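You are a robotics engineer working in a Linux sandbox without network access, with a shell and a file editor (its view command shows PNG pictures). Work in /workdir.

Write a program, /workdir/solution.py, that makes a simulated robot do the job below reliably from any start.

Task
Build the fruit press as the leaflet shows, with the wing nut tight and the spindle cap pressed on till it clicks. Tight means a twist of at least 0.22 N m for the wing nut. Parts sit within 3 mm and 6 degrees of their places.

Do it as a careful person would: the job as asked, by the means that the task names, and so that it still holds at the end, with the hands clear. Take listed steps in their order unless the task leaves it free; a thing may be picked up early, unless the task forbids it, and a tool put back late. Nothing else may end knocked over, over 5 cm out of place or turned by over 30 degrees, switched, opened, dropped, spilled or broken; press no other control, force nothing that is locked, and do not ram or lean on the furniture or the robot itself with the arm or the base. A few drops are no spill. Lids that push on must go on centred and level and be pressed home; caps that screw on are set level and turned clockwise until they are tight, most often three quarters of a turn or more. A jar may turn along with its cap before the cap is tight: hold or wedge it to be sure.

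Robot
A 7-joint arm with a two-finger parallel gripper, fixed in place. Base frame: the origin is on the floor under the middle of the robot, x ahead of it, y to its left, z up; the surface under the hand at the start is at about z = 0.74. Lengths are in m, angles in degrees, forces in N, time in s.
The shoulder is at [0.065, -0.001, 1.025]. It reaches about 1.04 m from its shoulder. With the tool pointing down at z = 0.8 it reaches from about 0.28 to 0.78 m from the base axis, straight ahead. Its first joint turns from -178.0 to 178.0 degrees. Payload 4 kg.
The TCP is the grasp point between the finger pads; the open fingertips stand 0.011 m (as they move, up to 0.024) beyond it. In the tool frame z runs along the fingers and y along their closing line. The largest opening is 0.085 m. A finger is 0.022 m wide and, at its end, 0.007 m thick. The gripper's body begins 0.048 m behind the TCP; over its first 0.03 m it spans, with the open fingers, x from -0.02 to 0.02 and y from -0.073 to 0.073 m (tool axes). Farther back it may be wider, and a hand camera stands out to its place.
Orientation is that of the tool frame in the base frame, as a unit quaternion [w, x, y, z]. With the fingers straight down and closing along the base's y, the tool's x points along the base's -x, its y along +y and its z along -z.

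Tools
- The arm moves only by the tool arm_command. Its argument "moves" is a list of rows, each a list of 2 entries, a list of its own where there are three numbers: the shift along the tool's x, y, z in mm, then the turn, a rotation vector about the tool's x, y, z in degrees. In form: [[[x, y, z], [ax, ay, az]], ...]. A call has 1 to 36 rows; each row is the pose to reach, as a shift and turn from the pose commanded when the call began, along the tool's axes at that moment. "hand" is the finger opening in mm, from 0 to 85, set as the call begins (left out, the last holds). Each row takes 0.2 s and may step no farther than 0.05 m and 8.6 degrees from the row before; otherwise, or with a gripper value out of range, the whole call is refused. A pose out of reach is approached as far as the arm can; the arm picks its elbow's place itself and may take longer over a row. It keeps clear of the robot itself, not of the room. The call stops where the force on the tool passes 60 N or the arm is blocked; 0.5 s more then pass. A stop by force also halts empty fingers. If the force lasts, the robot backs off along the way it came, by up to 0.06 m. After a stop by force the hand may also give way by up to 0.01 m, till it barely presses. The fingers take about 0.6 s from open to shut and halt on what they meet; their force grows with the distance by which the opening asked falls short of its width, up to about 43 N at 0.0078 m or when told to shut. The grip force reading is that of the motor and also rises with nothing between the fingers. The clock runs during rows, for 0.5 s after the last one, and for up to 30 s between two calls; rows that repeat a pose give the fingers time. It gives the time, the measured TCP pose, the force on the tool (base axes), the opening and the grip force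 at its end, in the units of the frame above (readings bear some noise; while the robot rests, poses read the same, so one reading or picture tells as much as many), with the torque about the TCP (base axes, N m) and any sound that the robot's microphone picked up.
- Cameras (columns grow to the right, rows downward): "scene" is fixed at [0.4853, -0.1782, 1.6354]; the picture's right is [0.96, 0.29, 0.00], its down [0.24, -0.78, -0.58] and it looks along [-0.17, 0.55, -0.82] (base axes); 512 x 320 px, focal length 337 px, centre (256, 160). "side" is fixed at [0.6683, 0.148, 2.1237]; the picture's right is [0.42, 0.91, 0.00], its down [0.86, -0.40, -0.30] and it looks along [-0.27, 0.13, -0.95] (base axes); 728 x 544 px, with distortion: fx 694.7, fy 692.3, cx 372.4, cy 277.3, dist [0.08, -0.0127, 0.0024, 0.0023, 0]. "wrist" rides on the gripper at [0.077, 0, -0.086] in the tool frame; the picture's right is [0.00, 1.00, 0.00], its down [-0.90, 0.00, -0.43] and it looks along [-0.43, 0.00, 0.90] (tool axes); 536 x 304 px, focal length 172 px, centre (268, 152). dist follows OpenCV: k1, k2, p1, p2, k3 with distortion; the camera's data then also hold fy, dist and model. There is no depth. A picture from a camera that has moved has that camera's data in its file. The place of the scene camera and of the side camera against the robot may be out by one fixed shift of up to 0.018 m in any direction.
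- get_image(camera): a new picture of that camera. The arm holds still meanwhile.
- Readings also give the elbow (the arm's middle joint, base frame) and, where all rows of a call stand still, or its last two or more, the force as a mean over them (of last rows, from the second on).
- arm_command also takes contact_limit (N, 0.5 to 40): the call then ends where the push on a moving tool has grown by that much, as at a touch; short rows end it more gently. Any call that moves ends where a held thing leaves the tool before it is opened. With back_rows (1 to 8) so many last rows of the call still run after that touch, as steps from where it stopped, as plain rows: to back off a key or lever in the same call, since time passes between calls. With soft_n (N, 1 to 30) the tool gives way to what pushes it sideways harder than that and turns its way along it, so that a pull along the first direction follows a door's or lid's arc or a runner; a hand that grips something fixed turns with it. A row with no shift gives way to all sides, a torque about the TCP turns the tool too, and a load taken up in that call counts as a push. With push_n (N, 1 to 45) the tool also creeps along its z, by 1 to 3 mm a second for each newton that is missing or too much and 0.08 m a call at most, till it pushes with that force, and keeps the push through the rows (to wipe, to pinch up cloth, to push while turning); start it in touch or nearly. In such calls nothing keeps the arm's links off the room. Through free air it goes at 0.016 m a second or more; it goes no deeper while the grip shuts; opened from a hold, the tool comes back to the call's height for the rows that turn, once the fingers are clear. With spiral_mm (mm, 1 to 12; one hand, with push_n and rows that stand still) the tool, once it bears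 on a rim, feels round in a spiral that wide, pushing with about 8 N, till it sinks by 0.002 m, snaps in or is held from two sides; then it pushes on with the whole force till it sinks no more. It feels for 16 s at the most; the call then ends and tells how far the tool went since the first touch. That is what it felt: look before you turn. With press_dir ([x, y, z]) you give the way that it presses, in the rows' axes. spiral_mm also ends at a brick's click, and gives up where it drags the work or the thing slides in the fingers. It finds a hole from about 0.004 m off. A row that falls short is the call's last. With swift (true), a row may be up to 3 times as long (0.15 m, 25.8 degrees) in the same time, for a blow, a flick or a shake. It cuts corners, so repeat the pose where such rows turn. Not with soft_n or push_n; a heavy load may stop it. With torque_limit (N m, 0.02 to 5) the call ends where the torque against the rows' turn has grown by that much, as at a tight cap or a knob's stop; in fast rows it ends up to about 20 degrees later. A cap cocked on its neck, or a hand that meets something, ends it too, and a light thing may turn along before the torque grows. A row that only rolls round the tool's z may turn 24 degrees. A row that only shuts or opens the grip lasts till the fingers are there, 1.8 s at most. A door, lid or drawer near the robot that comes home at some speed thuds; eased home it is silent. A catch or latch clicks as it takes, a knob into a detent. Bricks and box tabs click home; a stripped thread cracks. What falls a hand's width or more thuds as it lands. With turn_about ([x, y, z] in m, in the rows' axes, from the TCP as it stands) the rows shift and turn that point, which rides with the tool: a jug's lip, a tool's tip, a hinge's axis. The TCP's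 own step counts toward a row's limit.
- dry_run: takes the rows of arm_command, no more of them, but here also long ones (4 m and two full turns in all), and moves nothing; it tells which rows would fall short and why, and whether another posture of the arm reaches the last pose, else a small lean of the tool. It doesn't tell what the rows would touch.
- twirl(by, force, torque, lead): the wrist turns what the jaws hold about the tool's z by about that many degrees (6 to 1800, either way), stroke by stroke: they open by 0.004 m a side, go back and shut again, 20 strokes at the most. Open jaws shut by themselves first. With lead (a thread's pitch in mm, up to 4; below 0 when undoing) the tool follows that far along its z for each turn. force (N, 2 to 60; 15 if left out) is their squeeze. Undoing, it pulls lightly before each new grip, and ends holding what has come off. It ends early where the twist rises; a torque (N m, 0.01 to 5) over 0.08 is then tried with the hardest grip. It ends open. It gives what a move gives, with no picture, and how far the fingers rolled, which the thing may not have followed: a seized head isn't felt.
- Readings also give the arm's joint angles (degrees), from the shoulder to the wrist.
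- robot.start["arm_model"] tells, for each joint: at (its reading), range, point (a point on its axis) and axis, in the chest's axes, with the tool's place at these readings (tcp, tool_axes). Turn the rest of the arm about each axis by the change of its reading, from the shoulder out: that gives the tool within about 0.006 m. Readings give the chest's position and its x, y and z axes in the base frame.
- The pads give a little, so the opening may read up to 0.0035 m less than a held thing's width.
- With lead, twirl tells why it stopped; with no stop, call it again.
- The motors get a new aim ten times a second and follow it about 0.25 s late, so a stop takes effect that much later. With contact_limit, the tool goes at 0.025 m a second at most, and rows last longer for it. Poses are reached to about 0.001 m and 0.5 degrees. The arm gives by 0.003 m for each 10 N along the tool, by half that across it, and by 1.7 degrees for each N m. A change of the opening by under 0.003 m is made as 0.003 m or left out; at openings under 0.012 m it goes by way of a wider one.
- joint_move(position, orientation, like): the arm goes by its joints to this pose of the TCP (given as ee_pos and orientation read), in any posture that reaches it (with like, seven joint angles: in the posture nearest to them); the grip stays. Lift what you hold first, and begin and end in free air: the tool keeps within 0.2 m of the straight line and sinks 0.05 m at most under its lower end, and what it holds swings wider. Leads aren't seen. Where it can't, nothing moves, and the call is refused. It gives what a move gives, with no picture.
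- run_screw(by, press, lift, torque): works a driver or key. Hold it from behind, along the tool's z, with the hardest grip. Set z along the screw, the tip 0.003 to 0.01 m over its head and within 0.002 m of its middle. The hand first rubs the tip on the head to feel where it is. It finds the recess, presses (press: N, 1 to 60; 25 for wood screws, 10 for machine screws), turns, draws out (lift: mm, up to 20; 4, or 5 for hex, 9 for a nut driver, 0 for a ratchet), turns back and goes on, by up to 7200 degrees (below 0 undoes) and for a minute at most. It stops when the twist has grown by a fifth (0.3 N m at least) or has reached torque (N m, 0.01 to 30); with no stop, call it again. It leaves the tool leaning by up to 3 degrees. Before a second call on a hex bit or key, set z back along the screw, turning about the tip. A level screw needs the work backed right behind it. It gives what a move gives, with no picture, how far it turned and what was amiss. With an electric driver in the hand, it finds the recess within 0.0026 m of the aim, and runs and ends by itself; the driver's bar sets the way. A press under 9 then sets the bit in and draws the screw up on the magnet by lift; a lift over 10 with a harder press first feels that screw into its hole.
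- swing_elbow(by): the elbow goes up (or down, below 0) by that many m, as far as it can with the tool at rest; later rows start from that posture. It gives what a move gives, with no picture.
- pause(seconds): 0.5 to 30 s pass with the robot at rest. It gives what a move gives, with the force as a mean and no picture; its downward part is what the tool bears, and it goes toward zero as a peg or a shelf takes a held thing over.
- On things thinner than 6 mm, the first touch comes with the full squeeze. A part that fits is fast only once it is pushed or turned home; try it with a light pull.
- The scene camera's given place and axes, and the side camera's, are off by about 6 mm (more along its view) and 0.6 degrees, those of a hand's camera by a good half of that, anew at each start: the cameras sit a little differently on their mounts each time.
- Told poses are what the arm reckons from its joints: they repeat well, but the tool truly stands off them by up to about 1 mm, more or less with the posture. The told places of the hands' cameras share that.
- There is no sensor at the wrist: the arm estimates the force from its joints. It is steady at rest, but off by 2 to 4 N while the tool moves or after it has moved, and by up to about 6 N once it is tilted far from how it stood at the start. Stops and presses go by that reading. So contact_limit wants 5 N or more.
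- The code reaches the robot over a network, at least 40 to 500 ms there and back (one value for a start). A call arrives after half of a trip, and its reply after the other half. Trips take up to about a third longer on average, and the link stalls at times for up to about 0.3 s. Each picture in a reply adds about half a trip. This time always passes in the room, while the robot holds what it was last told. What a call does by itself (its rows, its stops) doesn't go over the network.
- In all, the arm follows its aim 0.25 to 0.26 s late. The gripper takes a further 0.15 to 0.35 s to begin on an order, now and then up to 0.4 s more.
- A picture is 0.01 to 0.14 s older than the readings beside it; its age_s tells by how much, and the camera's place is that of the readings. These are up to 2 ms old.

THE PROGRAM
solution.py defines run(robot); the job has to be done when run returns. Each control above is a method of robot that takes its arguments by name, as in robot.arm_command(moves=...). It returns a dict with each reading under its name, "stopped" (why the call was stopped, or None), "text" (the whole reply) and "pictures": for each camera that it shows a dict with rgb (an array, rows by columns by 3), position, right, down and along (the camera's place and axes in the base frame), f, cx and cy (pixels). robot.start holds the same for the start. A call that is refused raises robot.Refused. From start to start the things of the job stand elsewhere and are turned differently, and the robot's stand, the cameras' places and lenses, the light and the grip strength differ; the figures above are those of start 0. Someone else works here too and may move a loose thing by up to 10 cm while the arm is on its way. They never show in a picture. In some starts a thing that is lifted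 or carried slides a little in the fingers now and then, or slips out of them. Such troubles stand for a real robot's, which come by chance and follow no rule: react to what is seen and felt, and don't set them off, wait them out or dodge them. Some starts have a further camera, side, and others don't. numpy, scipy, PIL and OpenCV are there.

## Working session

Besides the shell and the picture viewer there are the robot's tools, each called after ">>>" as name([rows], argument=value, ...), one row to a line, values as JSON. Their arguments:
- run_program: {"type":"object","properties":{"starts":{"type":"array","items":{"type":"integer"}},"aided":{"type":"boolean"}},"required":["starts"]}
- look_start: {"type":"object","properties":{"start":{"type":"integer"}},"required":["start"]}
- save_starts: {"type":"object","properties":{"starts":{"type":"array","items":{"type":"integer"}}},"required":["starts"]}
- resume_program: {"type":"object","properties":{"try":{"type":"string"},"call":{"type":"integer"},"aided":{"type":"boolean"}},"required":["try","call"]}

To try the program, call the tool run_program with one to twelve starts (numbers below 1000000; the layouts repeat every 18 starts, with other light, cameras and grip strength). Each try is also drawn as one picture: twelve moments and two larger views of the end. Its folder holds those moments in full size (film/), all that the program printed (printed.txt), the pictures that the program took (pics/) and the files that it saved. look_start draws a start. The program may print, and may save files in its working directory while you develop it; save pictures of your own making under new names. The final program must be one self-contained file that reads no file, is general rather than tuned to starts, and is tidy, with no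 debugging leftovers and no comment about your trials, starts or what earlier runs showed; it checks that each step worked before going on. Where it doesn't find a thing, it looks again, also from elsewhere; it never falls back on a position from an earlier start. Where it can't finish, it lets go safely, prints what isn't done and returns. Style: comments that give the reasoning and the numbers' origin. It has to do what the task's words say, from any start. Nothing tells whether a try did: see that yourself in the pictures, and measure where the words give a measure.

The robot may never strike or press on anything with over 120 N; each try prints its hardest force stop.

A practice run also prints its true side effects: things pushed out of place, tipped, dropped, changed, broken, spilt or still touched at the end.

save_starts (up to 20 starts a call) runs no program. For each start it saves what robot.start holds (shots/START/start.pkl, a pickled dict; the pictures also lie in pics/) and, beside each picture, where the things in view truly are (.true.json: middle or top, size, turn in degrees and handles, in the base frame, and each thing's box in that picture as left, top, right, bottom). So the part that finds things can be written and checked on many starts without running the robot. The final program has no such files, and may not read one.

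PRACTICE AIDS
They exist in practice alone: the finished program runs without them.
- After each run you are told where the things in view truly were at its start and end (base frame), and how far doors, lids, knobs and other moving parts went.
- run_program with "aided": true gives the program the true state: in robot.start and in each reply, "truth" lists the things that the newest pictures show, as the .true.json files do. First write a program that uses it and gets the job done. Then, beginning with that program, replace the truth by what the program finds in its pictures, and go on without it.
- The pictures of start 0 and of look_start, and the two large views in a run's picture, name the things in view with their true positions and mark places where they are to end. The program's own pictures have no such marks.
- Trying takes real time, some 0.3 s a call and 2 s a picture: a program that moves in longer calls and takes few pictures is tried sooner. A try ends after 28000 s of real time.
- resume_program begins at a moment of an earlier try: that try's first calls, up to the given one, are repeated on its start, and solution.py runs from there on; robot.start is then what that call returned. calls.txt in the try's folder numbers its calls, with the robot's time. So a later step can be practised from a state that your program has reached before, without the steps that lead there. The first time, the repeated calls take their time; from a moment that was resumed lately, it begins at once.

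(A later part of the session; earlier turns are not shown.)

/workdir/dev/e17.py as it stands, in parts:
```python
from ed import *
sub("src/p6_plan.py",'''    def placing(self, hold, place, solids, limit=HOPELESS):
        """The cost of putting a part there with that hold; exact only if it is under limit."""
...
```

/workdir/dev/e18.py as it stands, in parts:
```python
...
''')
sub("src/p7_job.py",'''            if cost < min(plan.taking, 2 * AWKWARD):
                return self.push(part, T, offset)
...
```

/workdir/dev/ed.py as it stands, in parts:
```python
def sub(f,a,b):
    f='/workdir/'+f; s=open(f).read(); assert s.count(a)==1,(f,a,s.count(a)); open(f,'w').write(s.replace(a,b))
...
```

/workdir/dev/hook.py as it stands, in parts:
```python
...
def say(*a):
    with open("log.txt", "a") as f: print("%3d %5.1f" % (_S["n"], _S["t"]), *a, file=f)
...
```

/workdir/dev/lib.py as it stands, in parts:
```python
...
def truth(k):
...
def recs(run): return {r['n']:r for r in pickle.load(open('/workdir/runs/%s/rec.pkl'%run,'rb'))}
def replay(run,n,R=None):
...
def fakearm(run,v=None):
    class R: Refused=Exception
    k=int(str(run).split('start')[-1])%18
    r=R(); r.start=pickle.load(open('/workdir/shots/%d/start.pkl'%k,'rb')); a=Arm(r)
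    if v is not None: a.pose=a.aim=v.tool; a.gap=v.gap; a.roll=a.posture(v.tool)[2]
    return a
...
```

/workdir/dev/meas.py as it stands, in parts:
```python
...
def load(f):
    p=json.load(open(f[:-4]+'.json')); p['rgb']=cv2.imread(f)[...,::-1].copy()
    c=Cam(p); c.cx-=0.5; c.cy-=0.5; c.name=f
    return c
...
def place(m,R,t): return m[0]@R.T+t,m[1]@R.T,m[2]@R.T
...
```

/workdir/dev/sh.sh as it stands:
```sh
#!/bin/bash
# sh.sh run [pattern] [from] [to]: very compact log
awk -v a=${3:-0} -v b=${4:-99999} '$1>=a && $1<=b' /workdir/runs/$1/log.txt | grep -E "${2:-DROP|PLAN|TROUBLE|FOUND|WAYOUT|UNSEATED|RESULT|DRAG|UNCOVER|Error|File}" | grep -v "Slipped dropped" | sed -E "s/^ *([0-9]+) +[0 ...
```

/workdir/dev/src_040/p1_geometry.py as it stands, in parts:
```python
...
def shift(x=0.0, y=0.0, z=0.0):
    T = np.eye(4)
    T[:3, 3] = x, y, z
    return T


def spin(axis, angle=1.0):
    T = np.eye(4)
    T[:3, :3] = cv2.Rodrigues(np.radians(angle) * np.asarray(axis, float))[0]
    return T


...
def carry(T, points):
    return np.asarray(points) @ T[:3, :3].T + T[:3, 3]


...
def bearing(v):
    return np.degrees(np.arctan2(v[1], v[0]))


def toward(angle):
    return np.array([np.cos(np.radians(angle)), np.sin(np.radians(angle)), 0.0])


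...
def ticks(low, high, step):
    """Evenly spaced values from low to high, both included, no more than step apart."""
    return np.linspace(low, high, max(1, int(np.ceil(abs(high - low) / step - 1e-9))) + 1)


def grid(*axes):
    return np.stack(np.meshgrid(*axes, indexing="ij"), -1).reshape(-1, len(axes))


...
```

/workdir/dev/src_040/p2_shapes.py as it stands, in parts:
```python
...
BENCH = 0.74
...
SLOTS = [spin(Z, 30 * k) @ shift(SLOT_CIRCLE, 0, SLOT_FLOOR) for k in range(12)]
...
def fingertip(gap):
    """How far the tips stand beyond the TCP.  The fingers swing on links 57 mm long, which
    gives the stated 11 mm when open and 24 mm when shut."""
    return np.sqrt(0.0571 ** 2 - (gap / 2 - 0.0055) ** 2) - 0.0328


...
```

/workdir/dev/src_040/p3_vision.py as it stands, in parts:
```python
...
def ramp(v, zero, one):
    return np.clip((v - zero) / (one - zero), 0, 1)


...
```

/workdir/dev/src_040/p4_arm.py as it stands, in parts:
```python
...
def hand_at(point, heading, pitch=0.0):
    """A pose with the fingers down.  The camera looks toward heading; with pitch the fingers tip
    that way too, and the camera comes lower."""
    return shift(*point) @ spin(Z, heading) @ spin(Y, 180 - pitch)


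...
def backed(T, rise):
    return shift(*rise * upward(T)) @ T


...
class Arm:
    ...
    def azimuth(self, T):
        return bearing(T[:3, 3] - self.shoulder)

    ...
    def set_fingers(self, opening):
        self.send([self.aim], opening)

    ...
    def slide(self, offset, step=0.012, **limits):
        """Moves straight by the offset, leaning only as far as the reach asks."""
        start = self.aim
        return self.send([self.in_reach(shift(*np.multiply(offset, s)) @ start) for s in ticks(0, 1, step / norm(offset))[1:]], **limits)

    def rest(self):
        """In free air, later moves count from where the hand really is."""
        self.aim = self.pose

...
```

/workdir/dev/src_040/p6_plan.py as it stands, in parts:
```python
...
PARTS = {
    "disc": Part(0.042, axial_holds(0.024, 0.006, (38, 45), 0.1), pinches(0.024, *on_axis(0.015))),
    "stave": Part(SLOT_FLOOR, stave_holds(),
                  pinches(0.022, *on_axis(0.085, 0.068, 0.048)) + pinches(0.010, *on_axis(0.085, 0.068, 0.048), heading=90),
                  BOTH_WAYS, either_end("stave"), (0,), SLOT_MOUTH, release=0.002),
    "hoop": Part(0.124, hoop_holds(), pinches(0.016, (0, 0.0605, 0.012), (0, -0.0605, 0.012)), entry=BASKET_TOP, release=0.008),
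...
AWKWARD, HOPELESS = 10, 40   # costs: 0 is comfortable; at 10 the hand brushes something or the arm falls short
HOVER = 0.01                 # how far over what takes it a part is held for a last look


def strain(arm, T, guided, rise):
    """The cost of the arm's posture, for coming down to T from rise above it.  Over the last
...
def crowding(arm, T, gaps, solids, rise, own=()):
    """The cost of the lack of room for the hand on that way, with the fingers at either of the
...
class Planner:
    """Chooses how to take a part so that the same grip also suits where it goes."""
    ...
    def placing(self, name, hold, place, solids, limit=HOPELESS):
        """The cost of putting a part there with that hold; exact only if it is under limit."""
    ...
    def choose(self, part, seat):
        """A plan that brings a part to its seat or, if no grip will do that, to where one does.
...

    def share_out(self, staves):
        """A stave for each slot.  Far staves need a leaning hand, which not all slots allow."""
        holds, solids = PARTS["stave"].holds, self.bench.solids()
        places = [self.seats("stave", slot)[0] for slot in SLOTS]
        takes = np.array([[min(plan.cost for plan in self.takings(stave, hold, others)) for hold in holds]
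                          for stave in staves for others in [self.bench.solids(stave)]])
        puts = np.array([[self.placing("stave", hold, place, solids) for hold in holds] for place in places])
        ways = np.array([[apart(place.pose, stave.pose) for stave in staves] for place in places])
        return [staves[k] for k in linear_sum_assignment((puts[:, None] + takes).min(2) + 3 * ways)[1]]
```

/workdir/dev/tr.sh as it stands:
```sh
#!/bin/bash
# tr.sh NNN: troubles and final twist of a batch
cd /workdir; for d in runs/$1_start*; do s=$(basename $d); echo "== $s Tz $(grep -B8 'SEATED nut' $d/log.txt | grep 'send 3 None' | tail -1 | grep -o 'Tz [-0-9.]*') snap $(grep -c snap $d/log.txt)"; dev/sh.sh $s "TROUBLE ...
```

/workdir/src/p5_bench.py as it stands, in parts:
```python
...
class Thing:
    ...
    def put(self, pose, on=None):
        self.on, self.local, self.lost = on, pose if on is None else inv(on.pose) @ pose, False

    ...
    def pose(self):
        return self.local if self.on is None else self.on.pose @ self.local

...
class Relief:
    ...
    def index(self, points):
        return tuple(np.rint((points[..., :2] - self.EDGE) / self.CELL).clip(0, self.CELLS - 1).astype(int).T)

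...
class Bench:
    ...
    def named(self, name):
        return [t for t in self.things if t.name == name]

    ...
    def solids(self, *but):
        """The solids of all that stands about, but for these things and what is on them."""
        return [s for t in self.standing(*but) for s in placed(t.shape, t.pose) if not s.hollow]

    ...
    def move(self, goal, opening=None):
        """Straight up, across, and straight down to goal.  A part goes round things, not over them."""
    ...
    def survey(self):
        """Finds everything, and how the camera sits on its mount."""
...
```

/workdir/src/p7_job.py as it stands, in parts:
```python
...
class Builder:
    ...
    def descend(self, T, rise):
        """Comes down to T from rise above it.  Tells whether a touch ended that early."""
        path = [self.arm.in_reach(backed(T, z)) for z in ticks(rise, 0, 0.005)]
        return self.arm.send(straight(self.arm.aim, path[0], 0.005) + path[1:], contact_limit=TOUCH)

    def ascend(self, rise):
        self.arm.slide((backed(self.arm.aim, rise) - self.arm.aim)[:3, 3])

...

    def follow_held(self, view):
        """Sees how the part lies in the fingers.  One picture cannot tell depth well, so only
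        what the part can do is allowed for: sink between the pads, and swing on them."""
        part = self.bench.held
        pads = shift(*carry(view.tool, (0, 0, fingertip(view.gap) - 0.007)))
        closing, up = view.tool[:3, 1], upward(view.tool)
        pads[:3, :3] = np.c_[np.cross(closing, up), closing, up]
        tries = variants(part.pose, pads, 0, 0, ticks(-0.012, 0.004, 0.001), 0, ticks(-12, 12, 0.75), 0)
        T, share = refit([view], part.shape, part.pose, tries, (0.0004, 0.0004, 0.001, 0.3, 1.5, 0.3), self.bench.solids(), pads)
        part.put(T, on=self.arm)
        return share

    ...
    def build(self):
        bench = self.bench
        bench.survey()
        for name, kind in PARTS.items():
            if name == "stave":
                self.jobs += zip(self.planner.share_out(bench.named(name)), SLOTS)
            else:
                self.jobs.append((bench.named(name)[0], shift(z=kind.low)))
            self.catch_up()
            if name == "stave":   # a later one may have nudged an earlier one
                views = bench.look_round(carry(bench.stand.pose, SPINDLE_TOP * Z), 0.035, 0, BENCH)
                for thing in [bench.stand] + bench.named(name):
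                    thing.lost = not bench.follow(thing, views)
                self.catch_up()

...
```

>>> run_program(starts=[7000,7001,7002,7003,7004,7005,7006,7007,7014,7015,7016,7017])

```text
start 7000: the program ran to its end; ended at 707 s after 334 calls; force stops 0; side effects: none; picture: runs/041_start7000/film.png
truly, at the start (base frame, m): press stand middle [0.522, 0.437, 0.847], turned -135.0 degrees; drain disc middle [0.323, 0.488, 0.752], turned -35.0 degrees; pressing plate middle [0.669, 0.11, 0.782], turned 164.0 degrees; basket hoop middle [0.143, 0.723, 0.748], turned 32.0 degrees; pressing block middle [0.755, 0.306, 0.75], turned 168.0 degrees; thrust collar middle [0.425, 0.347, 0.745], turned -63.0 degrees; oak stave middle [0.319, 0.659, 0.793], turned -41.0 degrees; oak stave middle [0.623, 0.308, 0.793], turned -44.0 degrees; oak stave middle [0.233, 0.559, 0.793], turned -41.0 degrees; oak stave middle [0.531, 0.213, 0.793], turned -44.0 degrees; oak stave middle [0.653, 0.34, 0.793], turned -44.0 degrees; oak stave middle [0.261, 0.592, 0.793], turned -41.0 degrees; oak stave middle [0.562, 0.245, 0.793], turned -44.0 degrees; oak stave middle [0.175, 0.493, 0.793], turned -41.0 degrees; oak stave middle [0.29, 0.625, 0.793], turned -41.0 degrees; oak stave middle [0.592, 0.276, 0.793], turned -44.0 degrees
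truly, at the end (base frame, m): press stand middle [0.502, 0.523, 0.847], turned -138.0 degrees; drain disc middle [0.511, 0.512, 0.794], turned -25.0 degrees; pressing plate middle [0.511, 0.513, 0.848], turned -176.0 degrees; basket hoop middle [0.511, 0.514, 0.872], turned -15.0 degrees; pressing block middle [0.511, 0.514, 0.901], turned -138.0 degrees; thrust collar middle [0.511, 0.514, 0.916], turned -26.0 degrees; oak stave middle [0.529, 0.568, 0.829], turned -18.0 degrees; oak stave middle [0.554, 0.552, 0.829], turned -48.0 degrees; oak stave middle [0.456, 0.531, 0.829], turned -108.0 degrees; oak stave middle [0.523, 0.456, 0.829], turned 12.0 degrees; oak stave middle [0.568, 0.525, 0.829], turned -78.0 degrees; oak stave middle [0.472, 0.556, 0.829], turned 42.0 degrees; oak stave middle [0.55, 0.469, 0.829], turned -138.0 degrees; oak stave middle [0.468, 0.474, 0.829], turned -47.0 degrees; oak stave middle [0.499, 0.57, 0.829], turned 12.0 degrees; oak stave middle [0.566, 0.495, 0.829], turned -108.0 degrees
The fruit press is built.
t 707

start 7001: the program ran to its end; ended at 692 s after 362 calls; force stops 0; side effects: none; picture: runs/041_start7001/film.png
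truly, at the start (base frame, m): press stand middle [0.375, 0.585, 0.847], turned -135.0 degrees; drain disc middle [0.258, 0.453, 0.752], turned -52.0 degrees; pressing plate middle [0.552, 0.153, 0.782], turned 63.0 degrees; basket hoop middle [0.06, 0.75, 0.748], turned 73.0 degrees; pressing block middle [0.56, 0.493, 0.75], turned 169.0 degrees; thrust collar middle [0.363, 0.392, 0.745], turned 173.0 degrees; oak stave middle [0.328, 0.769, 0.793], turned -42.0 degrees; oak stave middle [0.504, 0.377, 0.793], turned -35.0 degrees; oak stave middle [0.24, 0.671, 0.793], turned -42.0 degrees; oak stave middle [0.428, 0.269, 0.793], turned -35.0 degrees; oak stave middle [0.529, 0.413, 0.793], turned -35.0 degrees; oak stave middle [0.269, 0.704, 0.793], turned -42.0 degrees; oak stave middle [0.453, 0.305, 0.793], turned -35.0 degrees; oak stave middle [0.18, 0.606, 0.793], turned -42.0 degrees; oak stave middle [0.299, 0.736, 0.793], turned -42.0 degrees; oak stave middle [0.479, 0.341, 0.793], turned -35.0 degrees
truly, at the end (base frame, m): press stand middle [0.375, 0.585, 0.847], turned -136.0 degrees; drain disc middle [0.385, 0.577, 0.794], turned -39.0 degrees; pressing plate middle [0.384, 0.577, 0.848], turned 96.0 degrees; basket hoop middle [0.385, 0.575, 0.872], turned 42.0 degrees; pressing block middle [0.385, 0.577, 0.901], turned -136.0 degrees; thrust collar middle [0.385, 0.576, 0.916], turned -172.0 degrees; oak stave middle [0.343, 0.535, 0.829], turned -46.0 degrees; oak stave middle [0.426, 0.617, 0.829], turned -45.0 degrees; oak stave middle [0.4, 0.632, 0.829], turned -15.0 degrees; oak stave middle [0.399, 0.52, 0.829], turned 15.0 degrees; oak stave middle [0.441, 0.59, 0.829], turned -75.0 degrees; oak stave middle [0.344, 0.618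, 0.829], turned -135.0 degrees; oak stave middle [0.425, 0.535, 0.829], turned -135.0 degrees; oak stave middle [0.328, 0.561, 0.829], turned -76.0 degrees; oak stave middle [0.328, 0.592, 0.829], turned -105.0 degrees; oak stave middle [0.441, 0.561, 0.829], turned -106.0 degrees
The fruit press is built.
t 692

start 7002: the program ran to its end; ended at 725 s after 369 calls; force stops 0; side effects: none; picture: runs/041_start7002/film.png
truly, at the start (base frame, m): press stand middle [0.337, 0.479, 0.847], turned -45.0 degrees; drain disc middle [0.146, 0.418, 0.752], turned -35.0 degrees; pressing plate middle [0.551, 0.105, 0.782], turned -156.0 degrees; basket hoop middle [0.061, 0.736, 0.748], turned -133.0 degrees; pressing block middle [0.426, 0.34, 0.75], turned -136.0 degrees; thrust collar middle [0.205, 0.57, 0.745], turned -10.0 degrees; oak stave middle [0.22, 0.682, 0.793], turned -53.0 degrees; oak stave middle [0.491, 0.283, 0.793], turned -45.0 degrees; oak stave middle [0.115, 0.602, 0.793], turned -53.0 degrees; oak stave middle [0.397, 0.19, 0.793], turned -45.0 degrees; oak stave middle [0.522, 0.314, 0.793], turned -45.0 degrees; oak stave middle [0.15, 0.629, 0.793], turned -53.0 degrees; oak stave middle [0.428, 0.221, 0.793], turned -45.0 degrees; oak stave middle [0.045, 0.549, 0.793], turned -53.0 degrees; oak stave middle [0.185, 0.656, 0.793], turned -53.0 degrees; oak stave middle [0.459, 0.252, 0.793], turned -45.0 degrees
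truly, at the end (base frame, m): press stand middle [0.337, 0.479, 0.847], turned -45.0 degrees; drain disc middle [0.346, 0.489, 0.794], turned -96.0 degrees; pressing plate middle [0.347, 0.487, 0.848], turned -66.0 degrees; basket hoop middle [0.347, 0.488, 0.872], turned -149.0 degrees; pressing block middle [0.346, 0.489, 0.901], turned -45.0 degrees; thrust collar middle [0.346, 0.489, 0.916], turned -24.0 degrees; oak stave middle [0.387, 0.529, 0.829], turned -46.0 degrees; oak stave middle [0.403, 0.473, 0.829], turned -105.0 degrees; oak stave middle [0.305, 0.529, 0.829], turned -135.0 degrees; oak stave middle [0.331, 0.432, 0.829], turned -15.0 degrees; oak stave middle [0.402, 0.503, 0.829], turned -75.0 degrees; oak stave middle [0.331, 0.544, 0.829], turned 15.0 degrees; oak stave middle [0.362, 0.432, 0.829], turned 15.0 degrees; oak stave middle [0.29, 0.473, 0.829], turned -75.0 degrees; oak stave middle [0.362, 0.544, 0.829], turned -15.0 degrees; oak stave middle [0.387, 0.447, 0.829], turned -135.0 degrees
The fruit press is built.
t 725

start 7003: the program ran to its end; ended at 796 s after 354 calls; force stops 0; side effects: none; picture: runs/041_start7003/film.png
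truly, at the start (base frame, m): press stand middle [0.37, 0.515, 0.847], turned -147.0 degrees; drain disc middle [0.387, 0.211, 0.752], turned 68.0 degrees; pressing plate middle [0.64, 0.152, 0.782], turned -100.0 degrees; basket hoop middle [0.051, 0.776, 0.748], turned 52.0 degrees; pressing block middle [0.562, 0.46, 0.75], turned 67.0 degrees; thrust collar middle [0.014, 0.631, 0.745], turned 130.0 degrees; oak stave middle [0.238, 0.71, 0.793], turned -44.0 degrees; oak stave middle [0.617, 0.389, 0.793], turned -45.0 degrees; oak stave middle [0.146, 0.615, 0.793], turned -44.0 degrees; oak stave middle [0.524, 0.296, 0.793], turned -45.0 degrees; oak stave middle [0.648, 0.421, 0.793], turned -45.0 degrees; oak stave middle [0.177, 0.647, 0.793], turned -44.0 degrees; oak stave middle [0.555, 0.327, 0.793], turned -45.0 degrees; oak stave middle [0.085, 0.552, 0.793], turned -44.0 degrees; oak stave middle [0.207, 0.678, 0.793], turned -44.0 degrees; oak stave middle [0.586, 0.358, 0.793], turned -45.0 degrees
truly, at the end (base frame, m): press stand middle [0.37, 0.515, 0.847], turned -147.0 degrees; drain disc middle [0.377, 0.504, 0.794], turned 102.0 degrees; pressing plate middle [0.378, 0.504, 0.848], turned -36.0 degrees; basket hoop middle [0.377, 0.504, 0.872], turned 11.0 degrees; pressing block middle [0.378, 0.504, 0.901], turned 34.0 degrees; thrust collar middle [0.378, 0.504, 0.916], turned 89.0 degrees; oak stave middle [0.403, 0.556, 0.829], turned 153.0 degrees; oak stave middle [0.426, 0.536, 0.829], turned -57.0 degrees; oak stave middle [0.325, 0.529, 0.829], turned -117.0 degrees; oak stave middle [0.409, 0.455, 0.829], turned -146.0 degrees; oak stave middle [0.351, 0.452, 0.829], turned -27.0 degrees; oak stave middle [0.345,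 0.552, 0.829], turned 33.0 degrees; oak stave middle [0.429, 0.478, 0.829], turned -116.0 degrees; oak stave middle [0.329, 0.472, 0.829], turned -56.0 degrees; oak stave middle [0.373, 0.561, 0.829], turned 3.0 degrees; oak stave middle [0.435, 0.507, 0.829], turned -87.0 degrees
The fruit press is built.
t 795

start 7004: the program ran to its end; ended at 717 s after 353 calls; force stops 0; side effects: none; picture: runs/041_start7004/film.png
truly, at the start (base frame, m): press stand middle [0.435, 0.518, 0.847], turned -46.0 degrees; drain disc middle [0.259, 0.429, 0.752], turned 148.0 degrees; pressing plate middle [0.67, 0.153, 0.782], turned -28.0 degrees; basket hoop middle [0.08, 0.732, 0.748], turned 110.0 degrees; pressing block middle [0.598, 0.456, 0.75], turned -15.0 degrees; thrust collar middle [0.339, 0.637, 0.745], turned 16.0 degrees; oak stave middle [0.308, 0.718, 0.793], turned -45.0 degrees; oak stave middle [0.687, 0.357, 0.793], turned -46.0 degrees; oak stave middle [0.214, 0.624, 0.793], turned -45.0 degrees; oak stave middle [0.592, 0.266, 0.793], turned -46.0 degrees; oak stave middle [0.719, 0.388, 0.793], turned -46.0 degrees; oak stave middle [0.245, 0.655, 0.793], turned -45.0 degrees; oak stave middle [0.624, 0.296, 0.793], turned -46.0 degrees; oak stave middle [0.152, 0.562, 0.793], turned -45.0 degrees; oak stave middle [0.276, 0.687, 0.793], turned -45.0 degrees; oak stave middle [0.656, 0.327, 0.793], turned -46.0 degrees
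truly, at the end (base frame, m): press stand middle [0.435, 0.518, 0.847], turned -46.0 degrees; drain disc middle [0.445, 0.528, 0.794], turned 131.0 degrees; pressing plate middle [0.445, 0.527, 0.848], turned 46.0 degrees; basket hoop middle [0.445, 0.527, 0.872], turned 78.0 degrees; pressing block middle [0.446, 0.527, 0.901], turned -46.0 degrees; thrust collar middle [0.445, 0.527, 0.916], turned 0.0 degrees; oak stave middle [0.403, 0.486, 0.829], turned -46.0 degrees; oak stave middle [0.487, 0.567, 0.829], turned -46.0 degrees; oak stave middle [0.405, 0.569, 0.829], turned -137.0 degrees; oak stave middle [0.485, 0.485, 0.829], turned -136.0 degrees; oak stave middle [0.428, 0.471, 0.829], turned -16.0 degrees; oak stave middle [0.431, 0.583, 0.829], turned 14.0 degrees; oak stave middle [0.501, 0.511, 0.829], turned -106.0 degrees; oak stave middle [0.389, 0.513, 0.829], turned -76.0 degrees; oak stave middle [0.461, 0.583, 0.829], turned -16.0 degrees; oak stave middle [0.501, 0.541, 0.829], turned -76.0 degrees
The fruit press is built.
t 717

start 7005: the program ran to its end; ended at 643 s after 328 calls; force stops 0; side effects: none; picture: runs/041_start7005/film.png
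truly, at the start (base frame, m): press stand middle [0.423, 0.511, 0.847], turned 21.0 degrees; drain disc middle [0.225, 0.388, 0.752], turned -50.0 degrees; pressing plate middle [0.731, 0.106, 0.782], turned 146.0 degrees; basket hoop middle [0.076, 0.741, 0.748], turned 87.0 degrees; pressing block middle [0.508, 0.357, 0.75], turned 43.0 degrees; thrust collar middle [0.382, 0.254, 0.745], turned -76.0 degrees; oak stave middle [0.256, 0.629, 0.793], turned -42.0 degrees; oak stave middle [0.617, 0.247, 0.793], turned -45.0 degrees; oak stave middle [0.167, 0.531, 0.793], turned -42.0 degrees; oak stave middle [0.524, 0.153, 0.793], turned -45.0 degrees; oak stave middle [0.648, 0.278, 0.793], turned -45.0 degrees; oak stave middle [0.197, 0.564, 0.793], turned -42.0 degrees; oak stave middle [0.555, 0.184, 0.793], turned -45.0 degrees; oak stave middle [0.108, 0.466, 0.793], turned -42.0 degrees; oak stave middle [0.227, 0.596, 0.793], turned -42.0 degrees; oak stave middle [0.586, 0.216, 0.793], turned -45.0 degrees
truly, at the end (base frame, m): press stand middle [0.423, 0.512, 0.847], turned 21.0 degrees; drain disc middle [0.418, 0.524, 0.794], turned -74.0 degrees; pressing plate middle [0.418, 0.524, 0.848], turned -179.0 degrees; basket hoop middle [0.418, 0.525, 0.872], turned 33.0 degrees; pressing block middle [0.418, 0.524, 0.901], turned 20.0 degrees; thrust collar middle [0.419, 0.525, 0.916], turned -46.0 degrees; oak stave middle [0.428, 0.581, 0.829], turned -9.0 degrees; oak stave middle [0.455, 0.569, 0.829], turned -39.0 degrees; oak stave middle [0.361, 0.534, 0.829], turned -99.0 degrees; oak stave middle [0.439, 0.47, 0.829], turned 21.0 degrees; oak stave middle [0.473, 0.544, 0.829], turned -69.0 degrees; oak stave middle [0.374, 0.561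, 0.829], turned 50.0 degrees; oak stave middle [0.464, 0.487, 0.829], turned -129.0 degrees; oak stave middle [0.381, 0.479, 0.829], turned -40.0 degrees; oak stave middle [0.398, 0.578, 0.829], turned 21.0 degrees; oak stave middle [0.476, 0.514, 0.829], turned -99.0 degrees
The fruit press is built.
t 643

start 7006: the program ran to its end; ended at 672 s after 359 calls; force stops 0; side effects: none; picture: runs/041_start7006/film.png
truly, at the start (base frame, m): press stand middle [0.476, 0.464, 0.847], turned 131.0 degrees; drain disc middle [0.394, 0.648, 0.752], turned -62.0 degrees; pressing plate middle [0.721, 0.285, 0.782], turned -121.0 degrees; basket hoop middle [0.135, 0.785, 0.748], turned -34.0 degrees; pressing block middle [0.58, 0.14, 0.75], turned -24.0 degrees; thrust collar middle [0.319, 0.559, 0.745], turned 9.0 degrees; oak stave middle [0.23, 0.658, 0.793], turned -46.0 degrees; oak stave middle [0.571, 0.314, 0.793], turned -43.0 degrees; oak stave middle [0.135, 0.566, 0.793], turned -46.0 degrees; oak stave middle [0.482, 0.217, 0.793], turned -43.0 degrees; oak stave middle [0.601, 0.346, 0.793], turned -43.0 degrees; oak stave middle [0.167, 0.597, 0.793], turned -46.0 degrees; oak stave middle [0.512, 0.249, 0.793], turned -43.0 degrees; oak stave middle [0.072, 0.504, 0.793], turned -46.0 degrees; oak stave middle [0.198, 0.627, 0.793], turned -46.0 degrees; oak stave middle [0.541, 0.282, 0.793], turned -43.0 degrees
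truly, at the end (base frame, m): press stand middle [0.476, 0.464, 0.847], turned 131.0 degrees; drain disc middle [0.467, 0.455, 0.794], turned -96.0 degrees; pressing plate middle [0.466, 0.455, 0.848], turned -123.0 degrees; basket hoop middle [0.466, 0.456, 0.872], turned -83.0 degrees; pressing block middle [0.467, 0.456, 0.901], turned -49.0 degrees; thrust collar middle [0.467, 0.455, 0.916], turned -39.0 degrees; oak stave middle [0.485, 0.51, 0.829], turned -19.0 degrees; oak stave middle [0.51, 0.494, 0.829], turned -49.0 degrees; oak stave middle [0.411, 0.474, 0.829], turned -109.0 degrees; oak stave middle [0.478, 0.399, 0.829], turned 12.0 degrees; oak stave middle [0.523, 0.467, 0.829], turned -79.0 degrees; oak stave middle [0.427, 0.499, 0.829], turned -138.0 degrees; oak stave middle [0.505, 0.412, 0.829], turned -138.0 degrees; oak stave middle [0.423, 0.417, 0.829], turned -48.0 degrees; oak stave middle [0.454, 0.512, 0.829], turned 11.0 degrees; oak stave middle [0.521, 0.437, 0.829], turned -109.0 degrees
The fruit press is built.
t 672

start 7007: the program ran to its end; ended at 777 s after 345 calls; force stops 0; side effects: none; picture: runs/041_start7007/film.png
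truly, at the start (base frame, m): press stand middle [0.487, 0.532, 0.847], turned -129.0 degrees; drain disc middle [0.342, 0.409, 0.752], turned -19.0 degrees; pressing plate middle [0.807, 0.279, 0.782], turned -156.0 degrees; basket hoop middle [0.247, 0.84, 0.748], turned -118.0 degrees; pressing block middle [0.658, 0.126, 0.75], turned -110.0 degrees; thrust collar middle [0.105, 0.545, 0.745], turned -8.0 degrees; oak stave middle [0.362, 0.689, 0.793], turned -45.0 degrees; oak stave middle [0.672, 0.36, 0.793], turned -40.0 degrees; oak stave middle [0.269, 0.596, 0.793], turned -45.0 degrees; oak stave middle [0.587, 0.259, 0.793], turned -40.0 degrees; oak stave middle [0.7, 0.394, 0.793], turned -40.0 degrees; oak stave middle [0.3, 0.627, 0.793], turned -45.0 degrees; oak stave middle [0.615, 0.293, 0.793], turned -40.0 degrees; oak stave middle [0.206, 0.534, 0.793], turned -45.0 degrees; oak stave middle [0.331, 0.658, 0.793], turned -45.0 degrees; oak stave middle [0.644, 0.327, 0.793], turned -40.0 degrees
truly, at the end (base frame, m): press stand middle [0.488, 0.532, 0.847], turned -130.0 degrees; drain disc middle [0.498, 0.524, 0.794], turned -31.0 degrees; pressing plate middle [0.497, 0.523, 0.848], turned -151.0 degrees; basket hoop middle [0.498, 0.522, 0.872], turned -159.0 degrees; pressing block middle [0.498, 0.524, 0.901], turned 51.0 degrees; thrust collar middle [0.498, 0.525, 0.916], turned -49.0 degrees; oak stave middle [0.534, 0.569, 0.829], turned -39.0 degrees; oak stave middle [0.555, 0.514, 0.829], turned -100.0 degrees; oak stave middle [0.453, 0.561, 0.829], turned 51.0 degrees; oak stave middle [0.488, 0.466, 0.829], turned -9.0 degrees; oak stave middle [0.552, 0.544, 0.829], turned -69.0 degrees; oak stave middle [0.477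, 0.578, 0.829], turned 20.0 degrees; oak stave middle [0.518, 0.47, 0.829], turned 20.0 degrees; oak stave middle [0.443, 0.504, 0.829], turned -69.0 degrees; oak stave middle [0.507, 0.581, 0.829], turned -10.0 degrees; oak stave middle [0.542, 0.487, 0.829], turned -129.0 degrees
The fruit press is built.
t 777

start 7014: the program ran to its end; ended at 1129 s after 474 calls; force stops 0; side effects: none; picture: runs/041_start7014/film.png
truly, at the start (base frame, m): press stand middle [0.326, 0.555, 0.847], turned 27.0 degrees; drain disc middle [0.146, 0.433, 0.752], turned -54.0 degrees; pressing plate middle [0.593, 0.205, 0.782], turned 137.0 degrees; basket hoop middle [0.056, 0.746, 0.748], turned -64.0 degrees; pressing block middle [0.58, 0.45, 0.75], turned -6.0 degrees; thrust collar middle [-0.002, 0.48, 0.745], turned -25.0 degrees; oak stave middle [0.202, 0.682, 0.793], turned -45.0 degrees; oak stave middle [0.49, 0.336, 0.793], turned -58.0 degrees; oak stave middle [0.108, 0.589, 0.793], turned -45.0 degrees; oak stave middle [0.378, 0.267, 0.793], turned -58.0 degrees; oak stave middle [0.528, 0.359, 0.793], turned -58.0 degrees; oak stave middle [0.139, 0.62, 0.793], turned -45.0 degrees; oak stave middle [0.416, 0.29, 0.793], turned -58.0 degrees; oak stave middle [0.046, 0.527, 0.793], turned -45.0 degrees; oak stave middle [0.17, 0.651, 0.793], turned -45.0 degrees; oak stave middle [0.453, 0.313, 0.793], turned -58.0 degrees
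truly, at the end (base frame, m): press stand middle [0.326, 0.555, 0.847], turned 26.0 degrees; drain disc middle [0.321, 0.567, 0.794], turned -73.0 degrees; pressing plate middle [0.32, 0.567, 0.848], turned 163.0 degrees; basket hoop middle [0.321, 0.566, 0.872], turned -100.0 degrees; pressing block middle [0.32, 0.566, 0.901], turned 27.0 degrees; thrust collar middle [0.32, 0.566, 0.916], turned -58.0 degrees; oak stave middle [0.352, 0.615, 0.829], turned -34.0 degrees; oak stave middle [0.379, 0.563, 0.829], turned -93.0 degrees; oak stave middle [0.272, 0.599, 0.829], turned -123.0 degrees; oak stave middle [0.317, 0.509, 0.829], turned -3.0 degrees; oak stave middle [0.373, 0.592, 0.829], turned -63.0 degrees; oak stave middle [0.295, 0.618, 0.829], turned 27.0 degrees; oak stave middle [0.347, 0.515, 0.829], turned -153.0 degrees; oak stave middle [0.268, 0.541, 0.829], turned -63.0 degrees; oak stave middle [0.324, 0.625, 0.829], turned -3.0 degrees; oak stave middle [0.369, 0.535, 0.829], turned -124.0 degrees
The fruit press is built.
t 1129

start 7015: the program ran to its end; ended at 753 s after 369 calls; force stops 0; side effects: none; picture: runs/041_start7015/film.png
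truly, at the start (base frame, m): press stand middle [0.453, 0.459, 0.847], turned -55.0 degrees; drain disc middle [0.261, 0.359, 0.752], turned -42.0 degrees; pressing plate middle [0.711, 0.109, 0.782], turned 129.0 degrees; basket hoop middle [0.13, 0.679, 0.748], turned -62.0 degrees; pressing block middle [0.556, 0.269, 0.75], turned -116.0 degrees; thrust collar middle [0.449, 0.249, 0.745], turned -121.0 degrees; oak stave middle [0.338, 0.584, 0.793], turned -49.0 degrees; oak stave middle [0.706, 0.281, 0.793], turned -43.0 degrees; oak stave middle [0.238, 0.497, 0.793], turned -49.0 degrees; oak stave middle [0.616, 0.184, 0.793], turned -43.0 degrees; oak stave middle [0.735, 0.313, 0.793], turned -43.0 degrees; oak stave middle [0.271, 0.526, 0.793], turned -49.0 degrees; oak stave middle [0.646, 0.216, 0.793], turned -43.0 degrees; oak stave middle [0.172, 0.439, 0.793], turned -49.0 degrees; oak stave middle [0.305, 0.555, 0.793], turned -49.0 degrees; oak stave middle [0.676, 0.249, 0.793], turned -43.0 degrees
truly, at the end (base frame, m): press stand middle [0.452, 0.459, 0.847], turned -55.0 degrees; drain disc middle [0.463, 0.467, 0.794], turned -52.0 degrees; pressing plate middle [0.463, 0.466, 0.848], turned 178.0 degrees; basket hoop middle [0.462, 0.465, 0.872], turned -118.0 degrees; pressing block middle [0.464, 0.466, 0.901], turned -55.0 degrees; thrust collar middle [0.464, 0.466, 0.916], turned -101.0 degrees; oak stave middle [0.487, 0.519, 0.829], turned -25.0 degrees; oak stave middle [0.439, 0.414, 0.829], turned -25.0 degrees; oak stave middle [0.41, 0.491, 0.829], turned -115.0 degrees; oak stave middle [0.496, 0.419, 0.829], turned 35.0 degrees; oak stave middle [0.521, 0.472, 0.829], turned 95.0 degrees; oak stave middle [0.429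, 0.514, 0.829], turned 35.0 degrees; oak stave middle [0.516, 0.442, 0.829], turned -115.0 degrees; oak stave middle [0.416, 0.433, 0.829], turned -55.0 degrees; oak stave middle [0.458, 0.524, 0.829], turned 5.0 degrees; oak stave middle [0.511, 0.5, 0.829], turned -54.0 degrees
The fruit press is built.
t 753

start 7016: the program ran to its end; ended at 713 s after 343 calls; force stops 0; side effects: none; picture: runs/041_start7016/film.png
truly, at the start (base frame, m): press stand middle [0.399, 0.459, 0.847], turned -48.0 degrees; drain disc middle [0.223, 0.3, 0.752], turned 20.0 degrees; pressing plate middle [0.714, 0.247, 0.782], turned 172.0 degrees; basket hoop middle [0.05, 0.698, 0.748], turned -40.0 degrees; pressing block middle [0.553, 0.403, 0.75], turned 39.0 degrees; thrust collar middle [0.29, 0.55, 0.745], turned 103.0 degrees; oak stave middle [0.25, 0.619, 0.793], turned -50.0 degrees; oak stave middle [0.532, 0.27, 0.793], turned -47.0 degrees; oak stave middle [0.15, 0.534, 0.793], turned -50.0 degrees; oak stave middle [0.435, 0.181, 0.793], turned -47.0 degrees; oak stave middle [0.565, 0.3, 0.793], turned -47.0 degrees; oak stave middle [0.183, 0.562, 0.793], turned -50.0 degrees; oak stave middle [0.468, 0.211, 0.793], turned -47.0 degrees; oak stave middle [0.083, 0.477, 0.793], turned -50.0 degrees; oak stave middle [0.216, 0.591, 0.793], turned -50.0 degrees; oak stave middle [0.5, 0.241, 0.793], turned -47.0 degrees
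truly, at the end (base frame, m): press stand middle [0.399, 0.459, 0.847], turned -48.0 degrees; drain disc middle [0.409, 0.467, 0.794], turned 17.0 degrees; pressing plate middle [0.409, 0.467, 0.848], turned 177.0 degrees; basket hoop middle [0.408, 0.469, 0.872], turned -73.0 degrees; pressing block middle [0.408, 0.468, 0.901], turned 131.0 degrees; thrust collar middle [0.408, 0.468, 0.916], turned 85.0 degrees; oak stave middle [0.427, 0.522, 0.829], turned -18.0 degrees; oak stave middle [0.452, 0.506, 0.829], turned -48.0 degrees; oak stave middle [0.353, 0.486, 0.829], turned -108.0 degrees; oak stave middle [0.42, 0.41, 0.829], turned 12.0 degrees; oak stave middle [0.37, 0.511, 0.829], turned -139.0 degrees; oak stave middle [0.447, 0.424, 0.829], turned -138.0 degrees; oak stave middle [0.365, 0.429, 0.829], turned -48.0 degrees; oak stave middle [0.397, 0.525, 0.829], turned 11.0 degrees; oak stave middle [0.463, 0.449, 0.829], turned -108.0 degrees; oak stave middle [0.352, 0.455, 0.829], turned -78.0 degrees
The fruit press is built.
t 713

start 7017: the program ran to its end; ended at 914 s after 368 calls; force stops 0; side effects: none; picture: runs/041_start7017/film.png
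truly, at the start (base frame, m): press stand middle [0.359, 0.451, 0.847], turned -46.0 degrees; drain disc middle [0.182, 0.362, 0.752], turned 55.0 degrees; pressing plate middle [0.761, 0.218, 0.782], turned -67.0 degrees; basket hoop middle [0.029, 0.69, 0.748], turned -60.0 degrees; pressing block middle [0.519, 0.384, 0.75], turned -143.0 degrees; thrust collar middle [0.321, 0.647, 0.745], turned -143.0 degrees; oak stave middle [0.227, 0.666, 0.793], turned -47.0 degrees; oak stave middle [0.518, 0.268, 0.793], turned -45.0 degrees; oak stave middle [0.131, 0.575, 0.793], turned -47.0 degrees; oak stave middle [0.425, 0.174, 0.793], turned -45.0 degrees; oak stave middle [0.549, 0.299, 0.793], turned -45.0 degrees; oak stave middle [0.163, 0.605, 0.793], turned -47.0 degrees; oak stave middle [0.456, 0.205, 0.793], turned -45.0 degrees; oak stave middle [0.066, 0.515, 0.793], turned -47.0 degrees; oak stave middle [0.195, 0.635, 0.793], turned -47.0 degrees; oak stave middle [0.487, 0.236, 0.793], turned -45.0 degrees
truly, at the end (base frame, m): press stand middle [0.422, 0.489, 0.847], turned -36.0 degrees; drain disc middle [0.431, 0.499, 0.794], turned -27.0 degrees; pressing plate middle [0.43, 0.499, 0.848], turned -59.0 degrees; basket hoop middle [0.429, 0.499, 0.872], turned -97.0 degrees; pressing block middle [0.43, 0.499, 0.901], turned 144.0 degrees; thrust collar middle [0.431, 0.498, 0.916], turned -164.0 degrees; oak stave middle [0.464, 0.546, 0.829], turned -36.0 degrees; oak stave middle [0.488, 0.493, 0.829], turned -96.0 degrees; oak stave middle [0.383, 0.533, 0.829], turned -127.0 degrees; oak stave middle [0.424, 0.441, 0.829], turned -6.0 degrees; oak stave middle [0.483, 0.523, 0.829], turned -66.0 degrees; oak stave middle [0.407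, 0.552, 0.829], turned 24.0 degrees; oak stave middle [0.454, 0.446, 0.829], turned 24.0 degrees; oak stave middle [0.377, 0.475, 0.829], turned -66.0 degrees; oak stave middle [0.436, 0.557, 0.829], turned -5.0 degrees; oak stave middle [0.477, 0.465, 0.829], turned -126.0 degrees
The fruit press is built.
t 914
```

```bash
cd /workdir; dev/tr.sh 041; cp -r src dev/src_041; for s in 7000 7017; do grep -E "SURVEY" runs/041_start$s/log.txt | cut -c1-120; done
```

```text
== 041_start7000 Tz Tz 0.66 snap 1
== 041_start7001 Tz Tz 0.69 snap 1
== 041_start7002 Tz Tz 0.71 snap 1
== 041_start7003 Tz Tz 0.68 snap 1
== 041_start7004 Tz Tz 0.68 snap 1
== 041_start7005 Tz Tz 0.7 snap 1
== 041_start7006 Tz Tz 0.87 snap 1
== 041_start7007 Tz Tz 0.87 snap 1
== 041_start7014 Tz Tz 0.75 snap 1
176 TROUBLE Missed the hoop is not where it should be
193 hoop FOUND [.125 .7828 .7482] 0 (- -)
250 TROUBLE Slipped a part has slipped
267 nut FOUND [.2858 .423 .7526] 92 (- -)
267 DRAGPLAN nut 40 .0s
274 TROUBLE Slipped a part has slipped
291 nut FOUND [.2875 .461 .7506] 139 (- -)
291 DRAGPLAN nut 10.4 (30 ([.3302 .4489 .7693]) ([-.0846 -.0308 . ])) 2.2s
291 DRAG nut
311 nut FOUND [.2478 .457 .753 ] 90 (- -)
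311 DRAGPLAN nut 3.0 (45 ([.2237 .4957 .7678]) ([ .0156 -.0886 . ])) 2.5s
311 DRAG nut
331 nut FOUND [.2666 .3882 .7529] 90 (- -)
== 041_start7015 Tz Tz 0.78 snap 1
204 TROUBLE Missed the block is not where it should be
221 block FOUND [.6062 .3353 .75 ] 0 (- -)
== 041_start7016 Tz Tz 0.66 snap 1
197 TROUBLE Missed the plate is not where it should be
214 plate FOUND [.7971 .2505 .7825] 0 (- -)
== 041_start7017 Tz Tz 0.83 snap 1
 18  31.3 SURVEY [-0.08 -1.23  0.17 -0.22  0.17  0.2 ] [('stand', [0.511, 0.513]), ('leaflet', [0.714, 0.606]), ('hoop',
 37  83.5 SURVEY [ 5.72  0.28  2.33 -0.14  0.1  -0.04] [('stand', [0.43, 0.499]), ('leaflet', [0.618, 0.618]), ('hoop', 
```

```bash
cd /workdir/dev; cat > t55.py <<'E'
from lib import *
import re
sh={}
for k in range(18):
    a=fakearm('start%d'%k); sh[k]=a.shoulder
print(np.array(list(sh.values())).min(0),np.array(list(sh.values())).max(0))
rows={}
for run in sorted(glob.glob('/workdir/runs/*/rec.pkl')):
    name=run.split('/')[-2]
    if 'start' not in name: continue
    try: k=int(name.split('start')[-1])
    except: continue
    try: R=pickle.load(open(run,'rb'))
    except: continue
    last=R[-1]['things']
    if len(last)<20: continue
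    tr=truth(k)
    for nm in ('stand','hoop','plate','disc','block','collar'):
        if nm not in tr: continue
        P0=tr[nm][0][:2,3]
        # last pose while still on the bench
        Ps=[t[1][:2,3] for r in R for t in r['things'] if t[0]==nm and t[2] is None and not t[3] and len(r['things'])>20]
        if not Ps: continue
        P=Ps[-1]
        if norm(P-P0)>0.02 and (k,nm) not in rows and int(name[:3])in(19,24,26,28,29,39,40,41): rows[k,nm]=(name,norm(P0-sh[k%18][:2]),norm(P-sh[k%18][:2]),norm(P-P0))
for (k,nm),r in sorted(rows.items(),key=lambda x:x[0][1]): print(nm,r[0],'%.3f -> %.3f moved %.3f'%r[1:])
for nm in ('stand','hoop','plate','disc','block','collar'): print(nm,np.sort([norm(truth(k)[nm][0][:2,3]-sh[k][:2]) for k in range(18) if nm in truth(k)]).round(2))
E
python3 t55.py
```

```text
[ 0.0598 -0.0001  1.0247] [0.0603 0.0001 1.025 ]
block 019_start2 0.705 -> 0.629 moved 0.079
block 024_start17 0.702 -> 0.493 moved 0.303
block 024_start6 0.602 -> 0.502 moved 0.309
block 029_start116 0.397 -> 0.357 moved 0.053
block 040_start5022 0.499 -> 0.523 moved 0.204
block 041_start7015 0.564 -> 0.641 moved 0.083
block 041_start7017 0.598 -> 0.476 moved 0.298
collar 024_start3 0.410 -> 0.488 moved 0.128
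collar 028_start102 0.484 -> 0.552 moved 0.216
collar 039_start5019 0.698 -> 0.638 moved 0.083
disc 039_start5004 0.427 -> 0.464 moved 0.073
disc 040_start5015 0.469 -> 0.439 moved 0.082
disc 040_start5025 0.421 -> 0.389 moved 0.078
hoop 026_start100 0.655 -> 0.602 moved 0.070
hoop 026_start104 0.698 -> 0.784 moved 0.089
hoop 040_start5013 0.655 -> 0.655 moved 0.059
hoop 041_start7014 0.746 -> 0.786 moved 0.078
plate 026_start106 0.619 -> 0.556 moved 0.064
plate 039_start5021 0.515 -> 0.534 moved 0.093
plate 041_start7016 0.699 -> 0.779 moved 0.083
stand 024_start6 0.622 -> 0.553 moved 0.089
stand 040_start5022 0.566 -> 0.498 moved 0.072
stand 041_start7000 0.636 -> 0.683 moved 0.087
stand 041_start7017 0.554 -> 0.620 moved 0.072
stand [0.55 0.57 0.58 0.58 0.6  0.6  0.6  0.61 0.61 0.62 0.62 0.62 0.63 0.64 0.65 0.66 0.67 0.68]
hoop [0.66 0.66 0.68 0.69 0.7  0.73 0.73 0.74 0.74 0.74 0.74 0.75 0.75 0.76 0.77 0.78 0.79 0.86]
plate [0.45 0.5  0.52 0.56 0.57 0.6  0.6  0.6  0.62 0.63 0.66 0.68 0.7  0.71 0.72 0.72 0.73 0.8 ]
disc [0.34 0.38 0.39 0.4  0.41 0.42 0.42 0.43 0.44 0.44 0.45 0.47 0.47 0.48 0.49 0.5  0.55 0.73]
block [0.4  0.5  0.5  0.52 0.54 0.56 0.57 0.6  0.6  0.61 0.64 0.68 0.69 0.7  0.71 0.74 0.74 0.76]
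collar [0.35 0.37 0.41 0.42 0.46 0.48 0.48 0.5  0.5  0.55 0.56 0.59 0.6  0.62 0.63 0.66 0.7  0.7 ]
```

```bash
cd /workdir/dev; cat > t56.py <<'E'
from lib import *
run='041_start7007'; R=recs(run); ns=list(R)
def state(name):
    for n in ns:
        th=R[n]['things']
        if len(th)<20: continue
        t=[x for x in th if x[0]==name][0]
        if t[3]: return prev
        prev=n
for name in ('disc','hoop','plate','block','collar','nut','cap'):
    v,b=replay(run,state(name),R); P=Planner(b); part=b.named(name)[0]; seat=shift(z=PARTS[name].low); out=[]
    az=bearing(part.pose[:3,3]-b.arm.shoulder); az=15 if az<45 else 80
    for d in (0.7,0.75,0.8,0.85,0.9,0.95):
        xy=b.arm.shoulder+d*toward(az); part.put(shift(xy[0],xy[1],BENCH)@spin(Z,30))
        pl=P.choose(part,seat); out.append('%.2f:%.0f/%.0f%s'%(d,pl.cost,min(pl.taking,99),'' if not pl.hold else 'S' if pl.place.host else 'B'))
    print(name,*out,flush=True)
v,b=replay(run,state('disc'),R); P=Planner(b); T0=b.stand.pose; b.things=[t for t in b.things if t.name!='leaflet']
for d in (0.68,0.70,0.72,0.75):
    xy=b.arm.shoulder+d*toward(b.arm.azimuth(T0)); T=T0.copy(); T[:2,3]=xy[:2]; b.stand.put(T); S=b.solids(); out=[]
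    for name in PARTS:
        seats=SLOTS if name=='stave' else [shift(z=PARTS[name].low)]
        out.append('%s %.0f'%(name,max(min(P.placing(name,h,p,S) for h in PARTS[name].holds for p in P.seats(name,s)) for s in seats)))
    print(d,*out)
E
python3 t56.py
```

```text
disc 0.70:5/4S 0.75:5/4S 0.80:19/16B 0.85:19/18S 0.90:28/27S 0.95:7/3B
hoop 0.70:3/1S 0.75:3/1S 0.80:3/1S 0.85:3/1S 0.90:6/2B 0.95:7/2B
plate 0.70:3/2S 0.75:3/2S 0.80:3/2S 0.85:3/2S 0.90:3/2S 0.95:4/0B
block 0.70:2/1S 0.75:2/1S 0.80:2/2S 0.85:6/2B 0.90:6/2B 0.95:6/2B
collar 0.70:2/2S 0.75:2/2S 0.80:3/2S 0.85:6/4B 0.90:7/4B 0.95:8/4B
nut 0.70:3/1S 0.75:2/0B 0.80:2/0B 0.85:3/1B 0.90:3/1B 0.95:4/1B
cap 0.70:2/2S 0.75:2/2S 0.80:2/2S 0.85:5/3B 0.90:5/3B 0.95:6/3B
0.68 disc 1 stave 2 hoop 1 plate 1 block 1 collar 0 nut 1 cap 0
0.7 disc 1 stave 7 hoop 1 plate 1 block 1 collar 0 nut 18 cap 0
0.72 disc 1 stave 17 hoop 1 plate 1 block 1 collar 0 nut 38 cap 0
0.75 disc 1 stave 48 hoop 1 plate 1 block 1 collar 0 nut 68 cap 0
```

```bash
cd /workdir/dev; cat > e19.py <<'E'
from ed import *
sub("src/p6_plan.py",'''    def share_out(self''','''    def drawing(self, length):
        """How to draw the stand that much nearer, and not up against other things: the cost, the
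        hand's pose on its rim, and the level shift."""
        stand, solids, plans = self.bench.stand, self.bench.solids(), []
        relief, wall = self.bench.relief(stand), stand.shape[0]
        for angle, turn in grid(ticks(-45, 45, 15), (90, -90)):
            way = -toward(self.arm.azimuth(stand.pose) + angle)
            offset = length / np.cos(np.radians(angle)) * way
            tip = carry(stand.pose, (wall.high[2] - 0.009) * Z) + (wall.radius + wall.bore) / 2 * way
            T = hand_at(tip, bearing(way) + turn) @ shift(z=-fingertip(0))
            room = relief.room[relief.index(stand.pose[:3, 3] + offset)] - wall.radius
            cost = 200 * norm(offset) + 20 * ramp(room, 0.04, 0) + strain(self.arm, T, 0.01, 0.04)
            plans.append((cost + crowding(self.arm, T, (RIM_OPENING,), solids, 0.04), T, offset))
        return min(plans, key=first)

    def share_out(self''')
sub("src/p6_plan.py","for a last look\n","for a last look\nRIM_OPENING = 0.016          # puts one finger in the middle of the stand's gutter\n")
sub("src/p7_job.py",'''    def follow_held(self''','''    def draw_near(self):
        """The nut needs an upright hand, which gets 0.69 from the shoulder at that height.  A stand
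        that is farther off is drawn nearer by its rim.  Tells whether that had to be done."""
        arm, far = self.arm, norm((self.bench.stand.pose[:3, 3] - self.arm.shoulder)[:2])
        if far < 0.688:
            return False
        _, T, offset = self.planner.drawing(far - 0.678)
        self.bench.move(backed(T, 0.04), RIM_OPENING)
        if not self.descend(T, 0.04):
            arm.set_fingers(0)
            arm.slide(offset, 0.005, contact_limit=40)
            arm.rest()
            arm.set_fingers(RIM_OPENING)
        self.ascend(0.04)
        return True

    def follow_held(self''')
sub("src/p7_job.py",'''        bench.survey()
''','''        bench.survey()
        for _ in range(2):
            if self.draw_near():
                bench.survey()
''')
E
python3 e19.py; cat > far.py <<'E'

# ---- practice: push the stand outward first
_build0 = Builder.build
def _build_far(self):
    arm = self.arm; self.bench.survey()
    far = norm((self.bench.stand.pose[:3, 3] - arm.shoulder)[:2])
    _, T, offset = self.planner.drawing(0.01); offset = -(_FAR - far) * toward(arm.azimuth(self.bench.stand.pose) + 180)
    self.bench.move(backed(T, 0.04), RIM_OPENING); self.descend(T, 0.04); arm.set_fingers(0)
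    arm.slide(offset, 0.005, contact_limit=40); arm.rest(); arm.set_fingers(RIM_OPENING); self.ascend(0.04)
    say("PUSHED OUT", offset)
    _build0(self)
Builder.build = _build_far
_FAR = 0.715
E
cd ..; ./mk.sh dev/hook.py dev/far.py
```

```text
2184 solution.py
```

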